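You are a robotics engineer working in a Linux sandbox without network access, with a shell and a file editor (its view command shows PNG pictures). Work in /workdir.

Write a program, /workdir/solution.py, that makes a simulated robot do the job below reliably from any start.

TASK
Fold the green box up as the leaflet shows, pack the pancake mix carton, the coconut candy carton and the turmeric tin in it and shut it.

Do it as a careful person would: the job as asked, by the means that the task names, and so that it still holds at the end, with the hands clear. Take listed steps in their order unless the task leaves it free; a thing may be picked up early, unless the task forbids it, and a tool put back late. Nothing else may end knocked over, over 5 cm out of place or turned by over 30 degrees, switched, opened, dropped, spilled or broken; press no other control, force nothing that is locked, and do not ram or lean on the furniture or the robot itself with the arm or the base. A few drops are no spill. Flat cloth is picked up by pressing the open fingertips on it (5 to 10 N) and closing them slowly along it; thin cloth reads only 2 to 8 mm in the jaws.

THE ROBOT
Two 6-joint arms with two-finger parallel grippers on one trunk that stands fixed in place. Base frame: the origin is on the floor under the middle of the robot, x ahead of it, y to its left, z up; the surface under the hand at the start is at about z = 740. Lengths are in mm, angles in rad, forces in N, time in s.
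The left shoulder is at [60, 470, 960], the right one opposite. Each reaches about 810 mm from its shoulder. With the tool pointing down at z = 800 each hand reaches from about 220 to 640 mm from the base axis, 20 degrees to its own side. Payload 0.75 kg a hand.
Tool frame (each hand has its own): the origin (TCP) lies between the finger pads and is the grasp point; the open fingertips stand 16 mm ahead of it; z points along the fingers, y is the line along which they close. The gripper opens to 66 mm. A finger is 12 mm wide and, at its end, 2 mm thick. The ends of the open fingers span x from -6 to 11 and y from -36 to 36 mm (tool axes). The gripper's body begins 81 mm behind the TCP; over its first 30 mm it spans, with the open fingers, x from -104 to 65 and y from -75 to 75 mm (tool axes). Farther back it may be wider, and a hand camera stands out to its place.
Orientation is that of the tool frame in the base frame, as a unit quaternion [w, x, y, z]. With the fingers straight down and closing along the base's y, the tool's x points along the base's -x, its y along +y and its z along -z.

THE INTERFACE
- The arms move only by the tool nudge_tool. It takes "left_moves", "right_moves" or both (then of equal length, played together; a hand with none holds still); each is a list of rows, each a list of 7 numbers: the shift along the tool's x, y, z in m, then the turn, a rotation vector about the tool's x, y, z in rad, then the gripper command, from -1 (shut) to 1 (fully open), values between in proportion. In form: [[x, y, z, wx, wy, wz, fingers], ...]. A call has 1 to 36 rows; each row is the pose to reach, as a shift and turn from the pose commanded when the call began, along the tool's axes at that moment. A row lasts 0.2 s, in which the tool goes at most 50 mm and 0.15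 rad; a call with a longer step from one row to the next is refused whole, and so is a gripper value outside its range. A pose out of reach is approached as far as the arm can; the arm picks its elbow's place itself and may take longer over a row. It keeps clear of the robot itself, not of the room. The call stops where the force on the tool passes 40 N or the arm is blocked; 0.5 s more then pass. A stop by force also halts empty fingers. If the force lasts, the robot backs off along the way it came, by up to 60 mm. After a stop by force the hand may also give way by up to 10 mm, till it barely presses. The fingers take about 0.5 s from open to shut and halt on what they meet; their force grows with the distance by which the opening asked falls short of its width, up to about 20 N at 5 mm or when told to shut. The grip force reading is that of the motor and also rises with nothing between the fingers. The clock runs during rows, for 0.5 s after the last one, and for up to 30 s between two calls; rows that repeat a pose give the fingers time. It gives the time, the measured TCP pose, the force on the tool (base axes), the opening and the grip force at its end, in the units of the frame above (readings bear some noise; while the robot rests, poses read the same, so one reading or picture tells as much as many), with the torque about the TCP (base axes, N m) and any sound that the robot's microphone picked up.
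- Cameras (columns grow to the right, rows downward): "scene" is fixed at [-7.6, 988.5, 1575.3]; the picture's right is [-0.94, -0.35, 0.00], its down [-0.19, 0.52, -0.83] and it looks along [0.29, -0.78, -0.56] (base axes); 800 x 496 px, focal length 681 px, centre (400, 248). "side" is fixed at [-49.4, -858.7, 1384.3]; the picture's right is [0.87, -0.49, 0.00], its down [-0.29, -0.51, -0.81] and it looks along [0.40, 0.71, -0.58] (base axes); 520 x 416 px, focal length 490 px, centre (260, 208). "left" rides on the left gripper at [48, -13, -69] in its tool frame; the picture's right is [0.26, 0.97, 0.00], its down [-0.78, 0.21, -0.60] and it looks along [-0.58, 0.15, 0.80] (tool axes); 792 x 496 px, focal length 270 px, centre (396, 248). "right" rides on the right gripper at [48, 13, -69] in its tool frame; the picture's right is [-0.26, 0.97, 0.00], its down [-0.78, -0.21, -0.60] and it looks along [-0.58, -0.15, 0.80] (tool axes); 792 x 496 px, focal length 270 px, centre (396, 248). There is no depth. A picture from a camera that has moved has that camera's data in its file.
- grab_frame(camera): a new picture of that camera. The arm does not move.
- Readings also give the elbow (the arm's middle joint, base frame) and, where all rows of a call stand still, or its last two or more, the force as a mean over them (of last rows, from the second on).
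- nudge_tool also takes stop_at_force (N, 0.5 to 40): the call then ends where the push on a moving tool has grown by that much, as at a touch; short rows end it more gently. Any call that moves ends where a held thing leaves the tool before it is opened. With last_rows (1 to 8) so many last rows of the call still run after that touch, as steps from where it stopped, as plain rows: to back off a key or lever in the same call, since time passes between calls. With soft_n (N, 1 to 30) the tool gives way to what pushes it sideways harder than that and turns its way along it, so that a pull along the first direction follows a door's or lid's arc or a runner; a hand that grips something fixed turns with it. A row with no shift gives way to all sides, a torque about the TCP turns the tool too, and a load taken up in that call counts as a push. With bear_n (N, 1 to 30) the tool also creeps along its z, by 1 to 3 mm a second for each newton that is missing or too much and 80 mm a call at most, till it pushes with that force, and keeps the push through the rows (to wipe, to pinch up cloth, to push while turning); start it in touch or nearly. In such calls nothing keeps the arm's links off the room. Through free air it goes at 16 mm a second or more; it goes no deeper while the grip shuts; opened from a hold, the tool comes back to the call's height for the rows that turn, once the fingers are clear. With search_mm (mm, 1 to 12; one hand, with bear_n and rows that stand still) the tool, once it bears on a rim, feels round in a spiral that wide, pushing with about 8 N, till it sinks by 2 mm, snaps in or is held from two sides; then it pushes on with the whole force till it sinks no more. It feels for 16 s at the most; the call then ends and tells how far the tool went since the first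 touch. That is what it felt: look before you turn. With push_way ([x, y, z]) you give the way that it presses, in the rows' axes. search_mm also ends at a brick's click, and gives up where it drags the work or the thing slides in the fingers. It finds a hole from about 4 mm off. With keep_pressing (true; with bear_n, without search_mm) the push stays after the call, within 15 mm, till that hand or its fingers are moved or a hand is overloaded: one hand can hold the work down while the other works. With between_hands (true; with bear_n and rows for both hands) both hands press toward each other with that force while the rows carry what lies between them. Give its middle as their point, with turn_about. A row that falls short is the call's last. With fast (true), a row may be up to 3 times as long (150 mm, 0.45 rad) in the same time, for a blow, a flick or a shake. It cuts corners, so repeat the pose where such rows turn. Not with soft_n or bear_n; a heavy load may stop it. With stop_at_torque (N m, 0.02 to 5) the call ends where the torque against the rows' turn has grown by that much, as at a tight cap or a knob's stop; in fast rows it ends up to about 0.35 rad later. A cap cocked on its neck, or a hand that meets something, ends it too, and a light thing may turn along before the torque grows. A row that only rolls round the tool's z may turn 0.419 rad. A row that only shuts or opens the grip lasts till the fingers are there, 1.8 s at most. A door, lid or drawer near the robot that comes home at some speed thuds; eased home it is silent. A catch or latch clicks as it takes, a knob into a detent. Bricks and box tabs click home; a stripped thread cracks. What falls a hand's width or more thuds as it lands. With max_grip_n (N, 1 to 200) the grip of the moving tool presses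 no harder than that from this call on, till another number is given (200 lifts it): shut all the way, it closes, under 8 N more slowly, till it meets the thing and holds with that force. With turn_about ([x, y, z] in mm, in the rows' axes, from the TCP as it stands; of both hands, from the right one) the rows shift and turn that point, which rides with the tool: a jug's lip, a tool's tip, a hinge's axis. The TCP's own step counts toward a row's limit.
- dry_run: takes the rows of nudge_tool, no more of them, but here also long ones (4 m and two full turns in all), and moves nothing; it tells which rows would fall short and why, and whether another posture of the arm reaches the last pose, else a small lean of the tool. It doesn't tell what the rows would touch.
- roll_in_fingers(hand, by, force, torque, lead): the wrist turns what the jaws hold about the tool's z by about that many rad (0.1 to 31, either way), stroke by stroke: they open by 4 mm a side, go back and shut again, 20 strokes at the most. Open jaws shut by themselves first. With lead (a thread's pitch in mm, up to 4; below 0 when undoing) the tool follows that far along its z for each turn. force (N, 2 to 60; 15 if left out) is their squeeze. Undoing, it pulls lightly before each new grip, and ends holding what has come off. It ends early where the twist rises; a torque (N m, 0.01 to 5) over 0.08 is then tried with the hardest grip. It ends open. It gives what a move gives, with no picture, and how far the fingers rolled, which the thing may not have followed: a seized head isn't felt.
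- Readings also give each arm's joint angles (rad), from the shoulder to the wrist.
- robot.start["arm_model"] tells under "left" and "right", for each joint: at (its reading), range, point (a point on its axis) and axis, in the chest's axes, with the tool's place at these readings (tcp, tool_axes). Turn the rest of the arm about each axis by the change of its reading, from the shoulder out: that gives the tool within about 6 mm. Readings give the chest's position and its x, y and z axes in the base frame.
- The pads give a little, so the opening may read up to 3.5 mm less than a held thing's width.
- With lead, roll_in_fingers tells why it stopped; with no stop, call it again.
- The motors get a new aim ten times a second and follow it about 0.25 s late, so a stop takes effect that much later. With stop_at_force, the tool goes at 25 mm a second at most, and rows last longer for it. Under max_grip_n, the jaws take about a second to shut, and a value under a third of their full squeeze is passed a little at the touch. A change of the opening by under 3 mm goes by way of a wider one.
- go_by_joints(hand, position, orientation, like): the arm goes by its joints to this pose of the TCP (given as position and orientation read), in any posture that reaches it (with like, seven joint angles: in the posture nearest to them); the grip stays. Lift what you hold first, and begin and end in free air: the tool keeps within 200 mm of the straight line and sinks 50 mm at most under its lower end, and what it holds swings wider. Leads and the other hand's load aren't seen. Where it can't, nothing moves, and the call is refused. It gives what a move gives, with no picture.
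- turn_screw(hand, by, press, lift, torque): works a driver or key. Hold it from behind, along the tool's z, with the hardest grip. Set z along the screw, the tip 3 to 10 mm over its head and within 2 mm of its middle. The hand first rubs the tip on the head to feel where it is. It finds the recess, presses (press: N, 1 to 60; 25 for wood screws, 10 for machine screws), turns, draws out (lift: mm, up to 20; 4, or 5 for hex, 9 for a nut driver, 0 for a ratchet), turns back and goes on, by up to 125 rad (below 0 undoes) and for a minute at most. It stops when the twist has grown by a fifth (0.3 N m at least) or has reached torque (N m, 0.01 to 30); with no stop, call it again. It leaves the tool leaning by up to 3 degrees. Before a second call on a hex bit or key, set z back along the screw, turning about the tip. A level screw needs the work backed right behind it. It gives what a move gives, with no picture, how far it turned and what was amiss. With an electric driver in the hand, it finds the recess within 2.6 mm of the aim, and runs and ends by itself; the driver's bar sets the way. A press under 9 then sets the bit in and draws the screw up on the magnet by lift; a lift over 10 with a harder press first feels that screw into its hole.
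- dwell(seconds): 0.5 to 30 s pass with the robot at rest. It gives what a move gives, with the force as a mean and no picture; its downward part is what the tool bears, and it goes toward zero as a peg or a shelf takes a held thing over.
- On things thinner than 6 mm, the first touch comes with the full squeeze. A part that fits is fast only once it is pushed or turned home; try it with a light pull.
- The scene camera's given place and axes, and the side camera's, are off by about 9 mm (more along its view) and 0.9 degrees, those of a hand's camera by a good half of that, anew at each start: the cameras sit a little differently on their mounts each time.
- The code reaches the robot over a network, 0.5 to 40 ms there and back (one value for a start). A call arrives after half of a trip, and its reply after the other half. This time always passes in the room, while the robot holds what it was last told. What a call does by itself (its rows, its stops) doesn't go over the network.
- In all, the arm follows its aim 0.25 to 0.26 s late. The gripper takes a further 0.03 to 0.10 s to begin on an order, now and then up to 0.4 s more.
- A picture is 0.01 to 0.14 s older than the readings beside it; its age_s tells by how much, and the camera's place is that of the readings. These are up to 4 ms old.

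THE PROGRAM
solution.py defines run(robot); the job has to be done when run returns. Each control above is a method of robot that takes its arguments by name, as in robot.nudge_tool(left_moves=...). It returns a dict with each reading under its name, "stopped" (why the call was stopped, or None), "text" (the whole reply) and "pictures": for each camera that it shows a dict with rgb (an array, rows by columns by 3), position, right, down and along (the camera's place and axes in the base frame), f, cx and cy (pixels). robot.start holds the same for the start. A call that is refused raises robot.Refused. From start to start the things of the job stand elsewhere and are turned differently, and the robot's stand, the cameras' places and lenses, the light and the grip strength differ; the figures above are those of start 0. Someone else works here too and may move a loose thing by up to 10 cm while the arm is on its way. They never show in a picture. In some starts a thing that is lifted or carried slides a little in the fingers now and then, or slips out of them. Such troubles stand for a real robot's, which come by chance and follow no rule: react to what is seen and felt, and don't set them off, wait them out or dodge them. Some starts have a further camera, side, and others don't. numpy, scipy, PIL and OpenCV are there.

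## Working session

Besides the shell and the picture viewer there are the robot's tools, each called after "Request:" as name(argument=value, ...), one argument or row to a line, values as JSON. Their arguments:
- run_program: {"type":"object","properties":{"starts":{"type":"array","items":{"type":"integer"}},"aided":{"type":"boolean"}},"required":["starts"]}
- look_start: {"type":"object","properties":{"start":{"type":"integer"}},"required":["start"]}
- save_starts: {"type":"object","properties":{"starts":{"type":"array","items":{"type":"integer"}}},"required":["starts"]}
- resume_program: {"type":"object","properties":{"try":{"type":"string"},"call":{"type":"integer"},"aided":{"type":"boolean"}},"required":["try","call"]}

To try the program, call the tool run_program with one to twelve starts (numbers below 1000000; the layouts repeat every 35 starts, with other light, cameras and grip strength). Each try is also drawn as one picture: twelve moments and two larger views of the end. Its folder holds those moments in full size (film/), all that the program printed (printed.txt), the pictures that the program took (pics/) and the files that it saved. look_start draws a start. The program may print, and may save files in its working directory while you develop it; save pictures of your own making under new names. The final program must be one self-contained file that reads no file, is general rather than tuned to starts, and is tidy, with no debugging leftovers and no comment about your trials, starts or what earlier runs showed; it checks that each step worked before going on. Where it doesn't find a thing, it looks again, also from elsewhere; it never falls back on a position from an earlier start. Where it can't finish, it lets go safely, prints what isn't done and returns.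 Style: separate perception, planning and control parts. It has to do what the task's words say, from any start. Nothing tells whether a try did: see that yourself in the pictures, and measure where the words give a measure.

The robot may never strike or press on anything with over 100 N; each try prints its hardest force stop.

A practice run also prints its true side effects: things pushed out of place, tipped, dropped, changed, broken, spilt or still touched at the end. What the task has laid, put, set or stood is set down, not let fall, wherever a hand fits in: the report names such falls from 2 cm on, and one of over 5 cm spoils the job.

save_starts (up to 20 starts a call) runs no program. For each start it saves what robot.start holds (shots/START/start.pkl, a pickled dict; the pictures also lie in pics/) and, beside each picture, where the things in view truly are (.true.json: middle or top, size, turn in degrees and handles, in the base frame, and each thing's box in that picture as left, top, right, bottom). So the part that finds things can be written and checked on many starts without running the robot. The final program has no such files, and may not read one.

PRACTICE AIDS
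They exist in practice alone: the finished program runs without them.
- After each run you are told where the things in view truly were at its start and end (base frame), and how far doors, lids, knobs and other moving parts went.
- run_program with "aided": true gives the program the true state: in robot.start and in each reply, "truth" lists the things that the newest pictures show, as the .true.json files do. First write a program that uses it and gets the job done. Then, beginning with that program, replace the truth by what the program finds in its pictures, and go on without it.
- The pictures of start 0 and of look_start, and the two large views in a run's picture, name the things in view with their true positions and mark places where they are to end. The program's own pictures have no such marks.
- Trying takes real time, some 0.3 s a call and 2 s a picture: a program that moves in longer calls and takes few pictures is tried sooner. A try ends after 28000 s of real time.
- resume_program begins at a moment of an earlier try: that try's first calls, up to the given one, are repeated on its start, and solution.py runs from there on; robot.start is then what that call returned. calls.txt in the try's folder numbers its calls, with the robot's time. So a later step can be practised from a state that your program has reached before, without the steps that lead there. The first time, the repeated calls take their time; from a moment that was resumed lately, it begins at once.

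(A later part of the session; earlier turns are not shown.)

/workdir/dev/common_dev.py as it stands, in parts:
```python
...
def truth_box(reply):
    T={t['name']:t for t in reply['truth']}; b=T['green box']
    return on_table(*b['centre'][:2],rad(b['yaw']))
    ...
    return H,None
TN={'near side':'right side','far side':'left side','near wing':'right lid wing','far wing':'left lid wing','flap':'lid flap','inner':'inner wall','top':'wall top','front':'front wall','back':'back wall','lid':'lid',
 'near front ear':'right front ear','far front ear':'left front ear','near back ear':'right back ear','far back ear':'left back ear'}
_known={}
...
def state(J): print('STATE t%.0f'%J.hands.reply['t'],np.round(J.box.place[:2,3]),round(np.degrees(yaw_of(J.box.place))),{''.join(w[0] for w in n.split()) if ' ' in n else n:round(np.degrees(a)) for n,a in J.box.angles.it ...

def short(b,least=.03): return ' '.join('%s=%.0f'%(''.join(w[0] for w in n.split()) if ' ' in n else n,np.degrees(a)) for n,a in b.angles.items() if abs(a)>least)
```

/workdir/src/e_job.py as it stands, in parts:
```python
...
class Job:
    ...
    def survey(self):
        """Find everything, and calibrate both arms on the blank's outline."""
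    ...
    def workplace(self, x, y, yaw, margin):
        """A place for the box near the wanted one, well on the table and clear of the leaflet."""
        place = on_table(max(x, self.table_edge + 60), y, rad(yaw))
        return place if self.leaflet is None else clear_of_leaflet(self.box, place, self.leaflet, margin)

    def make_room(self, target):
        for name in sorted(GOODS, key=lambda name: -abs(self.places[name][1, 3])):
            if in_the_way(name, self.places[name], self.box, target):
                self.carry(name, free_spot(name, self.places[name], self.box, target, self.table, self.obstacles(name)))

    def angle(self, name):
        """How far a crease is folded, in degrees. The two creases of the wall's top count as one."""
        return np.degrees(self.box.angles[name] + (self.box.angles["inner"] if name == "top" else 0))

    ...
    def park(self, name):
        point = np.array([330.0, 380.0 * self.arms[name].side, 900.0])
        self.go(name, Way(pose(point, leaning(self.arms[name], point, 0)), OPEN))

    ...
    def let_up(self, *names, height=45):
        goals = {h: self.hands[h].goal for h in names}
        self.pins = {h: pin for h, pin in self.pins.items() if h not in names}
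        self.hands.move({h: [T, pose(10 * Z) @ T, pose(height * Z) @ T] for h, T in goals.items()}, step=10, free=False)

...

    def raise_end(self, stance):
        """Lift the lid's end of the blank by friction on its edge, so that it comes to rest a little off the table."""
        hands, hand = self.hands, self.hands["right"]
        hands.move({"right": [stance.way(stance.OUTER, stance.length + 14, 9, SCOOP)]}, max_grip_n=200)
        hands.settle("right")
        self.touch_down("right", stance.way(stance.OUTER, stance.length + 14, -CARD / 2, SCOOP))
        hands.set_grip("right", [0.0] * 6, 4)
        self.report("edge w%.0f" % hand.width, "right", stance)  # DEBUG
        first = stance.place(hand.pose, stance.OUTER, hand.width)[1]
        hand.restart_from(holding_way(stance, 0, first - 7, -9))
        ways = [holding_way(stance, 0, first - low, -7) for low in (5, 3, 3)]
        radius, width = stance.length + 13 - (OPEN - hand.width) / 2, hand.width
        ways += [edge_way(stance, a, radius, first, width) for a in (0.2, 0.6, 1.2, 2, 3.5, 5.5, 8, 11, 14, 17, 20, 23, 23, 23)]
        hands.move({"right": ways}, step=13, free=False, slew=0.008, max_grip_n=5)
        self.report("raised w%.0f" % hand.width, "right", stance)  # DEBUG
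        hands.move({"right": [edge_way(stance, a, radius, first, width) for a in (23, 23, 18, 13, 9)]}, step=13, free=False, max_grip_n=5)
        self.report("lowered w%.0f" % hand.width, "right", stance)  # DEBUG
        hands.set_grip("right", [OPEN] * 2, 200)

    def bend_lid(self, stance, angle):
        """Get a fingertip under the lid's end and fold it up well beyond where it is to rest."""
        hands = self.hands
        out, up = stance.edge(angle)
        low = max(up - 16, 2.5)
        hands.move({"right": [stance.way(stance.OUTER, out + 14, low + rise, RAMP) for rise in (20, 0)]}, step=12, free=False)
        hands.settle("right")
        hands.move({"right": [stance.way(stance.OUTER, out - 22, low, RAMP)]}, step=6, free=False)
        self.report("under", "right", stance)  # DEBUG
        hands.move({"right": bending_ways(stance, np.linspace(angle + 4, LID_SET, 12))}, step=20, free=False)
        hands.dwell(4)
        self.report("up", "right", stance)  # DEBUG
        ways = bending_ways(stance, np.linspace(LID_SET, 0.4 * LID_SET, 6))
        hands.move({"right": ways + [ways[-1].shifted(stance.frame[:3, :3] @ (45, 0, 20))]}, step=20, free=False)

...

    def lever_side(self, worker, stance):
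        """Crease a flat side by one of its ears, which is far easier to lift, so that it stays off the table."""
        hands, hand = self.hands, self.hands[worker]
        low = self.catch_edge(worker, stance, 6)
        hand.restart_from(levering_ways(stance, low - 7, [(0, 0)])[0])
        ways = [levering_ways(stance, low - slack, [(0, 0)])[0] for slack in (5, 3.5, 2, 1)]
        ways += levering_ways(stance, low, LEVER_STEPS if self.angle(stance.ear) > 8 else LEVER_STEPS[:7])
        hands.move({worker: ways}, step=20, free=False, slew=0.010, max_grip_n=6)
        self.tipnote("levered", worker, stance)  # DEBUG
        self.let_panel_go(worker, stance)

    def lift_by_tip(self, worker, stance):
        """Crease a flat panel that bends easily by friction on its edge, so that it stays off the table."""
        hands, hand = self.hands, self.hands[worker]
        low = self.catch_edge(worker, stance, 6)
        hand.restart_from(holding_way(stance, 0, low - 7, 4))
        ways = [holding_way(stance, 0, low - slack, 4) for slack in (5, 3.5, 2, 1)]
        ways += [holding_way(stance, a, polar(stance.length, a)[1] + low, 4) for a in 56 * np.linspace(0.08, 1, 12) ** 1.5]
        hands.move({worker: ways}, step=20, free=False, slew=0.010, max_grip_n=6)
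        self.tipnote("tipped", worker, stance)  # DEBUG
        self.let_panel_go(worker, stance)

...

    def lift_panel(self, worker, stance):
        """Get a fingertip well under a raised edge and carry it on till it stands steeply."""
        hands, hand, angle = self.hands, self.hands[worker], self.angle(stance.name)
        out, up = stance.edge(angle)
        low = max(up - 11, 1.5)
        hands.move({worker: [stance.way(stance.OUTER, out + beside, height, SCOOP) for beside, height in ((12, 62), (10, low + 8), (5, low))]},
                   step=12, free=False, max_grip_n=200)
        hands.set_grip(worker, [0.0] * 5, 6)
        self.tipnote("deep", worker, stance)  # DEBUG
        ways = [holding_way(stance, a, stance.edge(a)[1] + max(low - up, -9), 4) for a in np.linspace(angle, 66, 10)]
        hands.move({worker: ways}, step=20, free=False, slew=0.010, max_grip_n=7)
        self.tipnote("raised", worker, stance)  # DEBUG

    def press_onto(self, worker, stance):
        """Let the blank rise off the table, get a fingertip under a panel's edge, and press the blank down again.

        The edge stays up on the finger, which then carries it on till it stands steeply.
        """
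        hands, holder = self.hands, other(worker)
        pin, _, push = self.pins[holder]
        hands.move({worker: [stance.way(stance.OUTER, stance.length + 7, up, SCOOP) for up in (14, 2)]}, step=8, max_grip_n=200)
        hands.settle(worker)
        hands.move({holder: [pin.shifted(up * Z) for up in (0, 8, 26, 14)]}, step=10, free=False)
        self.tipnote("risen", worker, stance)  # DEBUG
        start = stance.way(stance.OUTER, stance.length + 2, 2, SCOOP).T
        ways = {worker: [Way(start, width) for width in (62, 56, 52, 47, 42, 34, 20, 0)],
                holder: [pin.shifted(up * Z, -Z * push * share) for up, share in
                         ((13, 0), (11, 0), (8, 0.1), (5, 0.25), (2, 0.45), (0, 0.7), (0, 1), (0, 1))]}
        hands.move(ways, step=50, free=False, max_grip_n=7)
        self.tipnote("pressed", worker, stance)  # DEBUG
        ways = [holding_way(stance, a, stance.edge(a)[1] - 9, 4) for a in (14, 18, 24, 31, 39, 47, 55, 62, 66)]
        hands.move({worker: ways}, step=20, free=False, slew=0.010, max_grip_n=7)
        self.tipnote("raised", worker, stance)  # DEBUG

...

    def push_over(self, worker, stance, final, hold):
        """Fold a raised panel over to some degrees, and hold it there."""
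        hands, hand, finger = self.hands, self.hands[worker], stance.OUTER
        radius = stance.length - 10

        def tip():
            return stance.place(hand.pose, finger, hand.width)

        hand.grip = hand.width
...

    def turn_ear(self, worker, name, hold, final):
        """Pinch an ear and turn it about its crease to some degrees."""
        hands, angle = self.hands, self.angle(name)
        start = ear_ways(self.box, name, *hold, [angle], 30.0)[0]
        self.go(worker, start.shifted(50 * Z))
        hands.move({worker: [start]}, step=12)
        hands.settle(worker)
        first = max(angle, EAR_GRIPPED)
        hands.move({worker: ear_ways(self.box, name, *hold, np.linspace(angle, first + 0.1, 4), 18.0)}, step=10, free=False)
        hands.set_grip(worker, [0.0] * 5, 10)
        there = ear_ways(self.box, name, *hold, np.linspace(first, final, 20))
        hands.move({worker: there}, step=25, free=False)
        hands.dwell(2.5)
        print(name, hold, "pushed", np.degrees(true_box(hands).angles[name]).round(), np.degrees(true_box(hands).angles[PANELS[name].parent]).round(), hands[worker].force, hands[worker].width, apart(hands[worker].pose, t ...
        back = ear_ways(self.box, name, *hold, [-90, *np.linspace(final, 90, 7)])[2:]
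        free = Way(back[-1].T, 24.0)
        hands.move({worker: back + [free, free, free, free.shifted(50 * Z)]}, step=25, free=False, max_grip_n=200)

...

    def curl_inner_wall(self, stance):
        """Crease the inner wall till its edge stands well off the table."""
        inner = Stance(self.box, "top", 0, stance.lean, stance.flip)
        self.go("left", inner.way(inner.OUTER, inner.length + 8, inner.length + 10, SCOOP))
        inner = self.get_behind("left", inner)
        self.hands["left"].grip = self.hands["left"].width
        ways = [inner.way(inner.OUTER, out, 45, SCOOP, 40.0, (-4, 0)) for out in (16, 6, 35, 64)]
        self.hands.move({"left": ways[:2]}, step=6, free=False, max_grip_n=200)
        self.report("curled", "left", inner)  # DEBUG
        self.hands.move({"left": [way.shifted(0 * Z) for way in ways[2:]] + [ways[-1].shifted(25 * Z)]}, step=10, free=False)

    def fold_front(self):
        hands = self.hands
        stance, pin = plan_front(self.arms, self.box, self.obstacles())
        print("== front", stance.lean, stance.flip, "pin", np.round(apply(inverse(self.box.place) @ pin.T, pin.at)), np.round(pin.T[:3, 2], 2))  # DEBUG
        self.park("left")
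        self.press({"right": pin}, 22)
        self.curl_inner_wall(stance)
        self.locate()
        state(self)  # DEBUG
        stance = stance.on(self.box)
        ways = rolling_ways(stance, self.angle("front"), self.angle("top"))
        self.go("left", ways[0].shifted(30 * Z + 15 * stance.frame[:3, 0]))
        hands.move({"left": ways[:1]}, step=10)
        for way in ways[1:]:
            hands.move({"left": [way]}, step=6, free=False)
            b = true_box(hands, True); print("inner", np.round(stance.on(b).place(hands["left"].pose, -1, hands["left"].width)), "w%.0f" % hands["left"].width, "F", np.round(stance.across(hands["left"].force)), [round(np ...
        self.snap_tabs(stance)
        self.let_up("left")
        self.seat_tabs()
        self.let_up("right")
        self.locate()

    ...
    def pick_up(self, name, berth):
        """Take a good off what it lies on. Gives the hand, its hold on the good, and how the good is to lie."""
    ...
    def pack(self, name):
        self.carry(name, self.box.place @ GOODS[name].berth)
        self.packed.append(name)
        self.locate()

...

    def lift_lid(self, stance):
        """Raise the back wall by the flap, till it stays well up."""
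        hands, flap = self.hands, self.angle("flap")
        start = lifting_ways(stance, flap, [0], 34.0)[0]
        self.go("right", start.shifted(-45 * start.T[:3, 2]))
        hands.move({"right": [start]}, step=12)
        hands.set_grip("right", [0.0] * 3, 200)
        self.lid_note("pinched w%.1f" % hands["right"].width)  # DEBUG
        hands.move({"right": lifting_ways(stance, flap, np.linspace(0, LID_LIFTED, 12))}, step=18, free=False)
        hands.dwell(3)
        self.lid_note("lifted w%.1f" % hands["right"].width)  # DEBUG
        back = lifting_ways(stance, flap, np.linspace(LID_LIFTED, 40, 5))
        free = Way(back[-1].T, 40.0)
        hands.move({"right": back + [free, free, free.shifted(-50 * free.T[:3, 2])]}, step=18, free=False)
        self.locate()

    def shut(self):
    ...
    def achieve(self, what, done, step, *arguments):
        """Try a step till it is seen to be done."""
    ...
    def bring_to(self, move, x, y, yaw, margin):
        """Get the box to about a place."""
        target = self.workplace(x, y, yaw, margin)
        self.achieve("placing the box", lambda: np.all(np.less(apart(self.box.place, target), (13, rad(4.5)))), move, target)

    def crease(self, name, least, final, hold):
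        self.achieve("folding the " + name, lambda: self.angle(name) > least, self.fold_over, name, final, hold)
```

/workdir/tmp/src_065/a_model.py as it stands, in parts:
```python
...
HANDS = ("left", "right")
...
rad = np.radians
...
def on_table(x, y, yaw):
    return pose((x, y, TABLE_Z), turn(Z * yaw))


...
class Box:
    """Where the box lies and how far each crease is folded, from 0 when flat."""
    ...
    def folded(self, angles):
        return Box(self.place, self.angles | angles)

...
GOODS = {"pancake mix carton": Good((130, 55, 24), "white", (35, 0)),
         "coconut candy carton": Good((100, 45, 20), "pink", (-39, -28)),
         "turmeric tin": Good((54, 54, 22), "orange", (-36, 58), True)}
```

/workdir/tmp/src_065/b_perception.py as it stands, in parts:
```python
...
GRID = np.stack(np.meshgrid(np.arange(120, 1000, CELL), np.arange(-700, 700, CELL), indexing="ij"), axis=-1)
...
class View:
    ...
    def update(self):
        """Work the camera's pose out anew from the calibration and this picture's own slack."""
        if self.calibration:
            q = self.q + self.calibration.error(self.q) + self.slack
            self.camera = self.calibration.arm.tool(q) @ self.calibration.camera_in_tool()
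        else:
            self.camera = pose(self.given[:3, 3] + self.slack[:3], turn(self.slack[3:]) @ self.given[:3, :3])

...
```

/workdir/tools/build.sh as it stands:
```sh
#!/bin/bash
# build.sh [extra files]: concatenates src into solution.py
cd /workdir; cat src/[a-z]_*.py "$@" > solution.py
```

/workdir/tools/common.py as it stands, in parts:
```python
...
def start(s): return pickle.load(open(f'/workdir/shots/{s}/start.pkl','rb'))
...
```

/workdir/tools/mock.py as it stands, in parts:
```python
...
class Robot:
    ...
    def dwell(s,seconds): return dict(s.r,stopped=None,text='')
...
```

```bash
cd /workdir; cat >> dev/common_dev.py <<'E'

import builtins
def print(*a,**k):
    if os.environ.get('MOCK'): return builtins.print(*a,**k)
    with open('log.txt','a') as f: builtins.print(*a,file=f,**k)
def say(*a): builtins.print(*a); print(*a) if not os.environ.get('MOCK') else 0
def start_number(): return int(os.getcwd().split('start')[-1]) if 'start' in os.getcwd() else int(os.environ.get('START',0))
def mock_job(J,robot):
    J.box=Box(truth_box(robot.start)); J.table_edge=230; J.leaflet=on_table(640,0,0); J.table=np.ones(GRID.shape[:2]); _known.update({t['name']:t for t in robot.start['truth']})
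    J.places={n:on_table(*_known[n]['centre'][:2],rad(_known[n]['yaw'])) for n in GOODS}; Job.spot_good=lambda s,w,n:s.places[n]
    def after(name,effect):
        f=getattr(Job,name)
        def g(s,*a):
            r=f(s,*a); effect(s,*a); return r
        setattr(Job,name,g)
    def fold(s,**k): s.box=s.box.folded({n.replace('_',' '):rad(a) for n,a in k.items()})
    for n in ('drag','tow'): after(n,lambda s,p:setattr(s,'box',Box(p,s.box.angles)))
    after('lever_side',lambda s,w,S:fold(s,**{S.name:18})); after('lift_by_tip',lambda s,w,S:fold(s,top=18,front=12))
    for n in ('lift_panel','press_onto'): after(n,lambda s,w,S:fold(s,**{S.name:60 if S.name!='top' else 42}))
    after('curl_inner_wall',lambda s,S:fold(s,top=22,front=17))
    after('push_over',lambda s,w,S,f,h:fold(s,**{S.name:.6*(f-6)},**({S.name.replace('side',e+' ear'):-25 for e in ('front','back')} if 'side' in S.name else {})))
    after('turn_ear',lambda s,w,n,h,f:fold(s,**{n:88})); after('seat_tabs',lambda s:fold(s,front=90,top=93,inner=87))
    after('raise_end',lambda s,S:fold(s,lid=4)); after('bend_lid',lambda s,S,a:fold(s,lid=35)); after('lift_lid',lambda s,S:fold(s,back=38))
    after('pick_up',lambda s,n,b:[setattr(s.hands[h],'width',GOODS[n].size[1]) for h in HANDS])
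    Job.carry=lambda s,n,b:(s.pick_up(n,b),s.let_up(*HANDS),s.places.__setitem__(n,b))
E
cat > dev/e29.py <<'E'
def lid_part(J):
    J.achieve('lid',lambda:J.angle('lid')>20,J.crease_lid); state(J)
    for n,least,a,hold in (('far wing',84,164,5),('near wing',84,164,5),('flap',40,104,2)):
        J.crease(n,least,a,hold); state(J)
def run(robot):
    J=Job(robot); H=J.hands
    mock_job(J,robot) if os.environ.get('MOCK') else J.survey()
    rep=Job.report
    Job.report=lambda s,t,*a:rep(s,t,*a) if t not in('down',) else None
    try:
        if start_number() in (0,7):
            J.make_room(J.workplace(385,160,180,12)); J.bring_to(J.drag,385,160,180,12); state(J)
            lid_part(J)
        else:
            J.make_room(J.workplace(390,15,172,12))
            for name,margin in (('far side',14),('near side',8)):
                J.bring_to(J.drag,390,15,172,margin); state(J)
                J.crease(name,86,158,5); state(J)
            J.bring_to(J.drag,390,5,176,8); state(J)
            for end,final in (('front',154),('back',160)):
                J.achieve(end+' ears',lambda:min(J.angle(f'{s} {end} ear') for s in ('near','far'))>78,J.fold_ears,end,final); state(J)
            J.achieve('front',lambda:J.angle('top')>170,J.fold_front); state(J)
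            J.park('right'); J.bring_to(J.tow,385,160,180,12); state(J)
            lid_part(J)
            for name in GOODS: J.pack(name)
            J.park('right'); J.bring_to(J.tow,385,30,180,12); state(J)
            J.shut(); J.park('left'); J.park('right'); H.dwell(5); J.locate()
    except Failed as e: say('FAIL',e)
    state(J); say('END t%.0f'%H.reply['t'],short(J.box))
E
tools/build.sh dev/common_dev.py dev/e29.py; cd tmp; (time START=0 N=400 python3 ../tools/mock.py | grep -E "plan|STATE|FAIL|Trouble|END|mock|Error" | cut -c1-170) 2>&1 | tail -30;  (time START=1 N=900 python3 ../tools/mock.py | grep -E "plan|STATE|FAIL|Trouble|END|mock|Error" | cut -c1-170) 2>&1 | tail -70
```

```text
  plan carrying the coconut candy carton 0.2
  plan carrying the turmeric tin 0.4
  plan sliding the blank 0.1
  plan sliding the blank 0.6
STATE t0 [385. 160.] 180 {}
  plan lifting the lid 1.0
  plan holding the box 1.3
STATE t0 [385. 160.] 180 {'lid': 4}
STATE t0 [385. 160.] 180 {'lid': 35}
  plan the far wing 7.4
STATE t0 [385. 160.] 180 {'fw': 95}
  plan the near wing 7.5
STATE t0 [385. 160.] 180 {'nw': 95, 'fw': 95}
  plan the flap 4.4
STATE t0 [385. 160.] 180 {'flap': 59, 'nw': 95, 'fw': 95}
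STATE t0 [385. 160.] 180 {'flap': 59, 'nw': 95, 'fw': 95}
END t0 flap=59 nw=95 fw=95
mock time 216 calls 142

real	0m8.522s
user	0m8.502s
sys	0m0.104s
  plan carrying the coconut candy carton 0.2
  plan carrying the turmeric tin 0.0
  plan sliding the blank 0.1
  plan sliding the blank 0.1
STATE t0 [390.  15.] 172 {}
  plan the far side 9.8
STATE t0 [390.  15.] 172 {'fs': 91, 'ffe': -25, 'fbe': -25}
STATE t0 [390.  15.] 172 {'fs': 91, 'ffe': -25, 'fbe': -25}
  plan the near side 14.2
STATE t0 [390.  15.] 172 {'ns': 91, 'nfe': -25, 'nbe': -25, 'fs': 91, 'ffe': -25, 'fbe': -25}
STATE t0 [390.  15.] 172 {'ns': 91, 'nfe': -25, 'nbe': -25, 'fs': 91, 'ffe': -25, 'fbe': -25}
  plan the near front ear 0.0
  plan the far front ear 3.0
  plan holding the box 1.9
STATE t0 [390.  15.] 172 {'ns': 91, 'nfe': 88, 'nbe': -25, 'fs': 91, 'ffe': 88, 'fbe': -25}
  plan the near back ear 2.7
  plan the far back ear 1.1
  plan holding the box 3.0
STATE t0 [390.  15.] 172 {'ns': 91, 'nfe': 88, 'nbe': 88, 'fs': 91, 'ffe': 88, 'fbe': 88}
  plan the front wall 0.0
  plan holding the box 1.3
STATE t0 [390.  15.] 172 {'front': 17, 'top': 22, 'ns': 91, 'nfe': 88, 'nbe': 88, 'fs': 91, 'ffe': 88, 'fbe': 88}
STATE t0 [390.  15.] 172 {'front': 90, 'top': 93, 'inner': 87, 'ns': 91, 'nfe': 88, 'nbe': 88, 'fs': 91, 'ffe': 88, 'fbe': 88}
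STATE t0 [385. 160.] 180 {'front': 90, 'top': 93, 'inner': 87, 'ns': 91, 'nfe': 88, 'nbe': 88, 'fs': 91, 'ffe': 88, 'fbe': 88}
  plan lifting the lid 1.0
  plan holding the box 1.3
STATE t0 [385. 160.] 180 {'front': 90, 'top': 93, 'inner': 87, 'lid': 4, 'ns': 91, 'nfe': 88, 'nbe': 88, 'fs': 91, 'ffe': 88, 'fbe': 88}
STATE t0 [385. 160.] 180 {'front': 90, 'top': 93, 'inner': 87, 'lid': 35, 'ns': 91, 'nfe': 88, 'nbe': 88, 'fs': 91, 'ffe': 88, 'fbe': 88}
  plan the far wing 7.4
STATE t0 [385. 160.] 180 {'front': 90, 'top': 93, 'inner': 87, 'ns': 91, 'nfe': 88, 'nbe': 88, 'fs': 91, 'ffe': 88, 'fbe': 88, 'fw': 95}
  plan the near wing 7.5
STATE t0 [385. 160.] 180 {'front': 90, 'top': 93, 'inner': 87, 'ns': 91, 'nfe': 88, 'nbe': 88, 'nw': 95, 'fs': 91, 'ffe': 88, 'fbe': 88, 'fw': 95}
  plan the flap 4.4
STATE t0 [385. 160.] 180 {'front': 90, 'top': 93, 'inner': 87, 'flap': 59, 'ns': 91, 'nfe': 88, 'nbe': 88, 'nw': 95, 'fs': 91, 'ffe': 88, 'fbe': 88, 'fw': 95}
  plan carrying the pancake mix carton 9.7
  plan carrying the coconut candy carton 1.0
  plan carrying the turmeric tin 0.8
STATE t0 [385.  30.] 180 {'front': 90, 'top': 93, 'inner': 87, 'flap': 59, 'ns': 91, 'nfe': 88, 'nbe': 88, 'nw': 95, 'fs': 91, 'ffe': 88, 'fbe': 88, 'fw': 95}
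  plan raising the lid 4.6
  plan raising the lid 0.0
  plan holding the box 3.7
  plan tucking the flap in 1.1
STATE t0 [385.  30.] 180 {'front': 90, 'top': 93, 'inner': 87, 'back': 90, 'lid': 37, 'flap': 59, 'ns': 91, 'nfe': 88, 'nbe': 88, 'nw': 95, 'fs': 91, 'ffe': 88, 'fbe': 88
END t0 front=90 top=93 inner=87 back=90 lid=37 flap=59 ns=91 nfe=88 nbe=88 nw=95 fs=91 ffe=88 fbe=88 fw=95
mock time 742 calls 476

real	0m13.973s
user	0m14.023s
sys	0m0.092s
```

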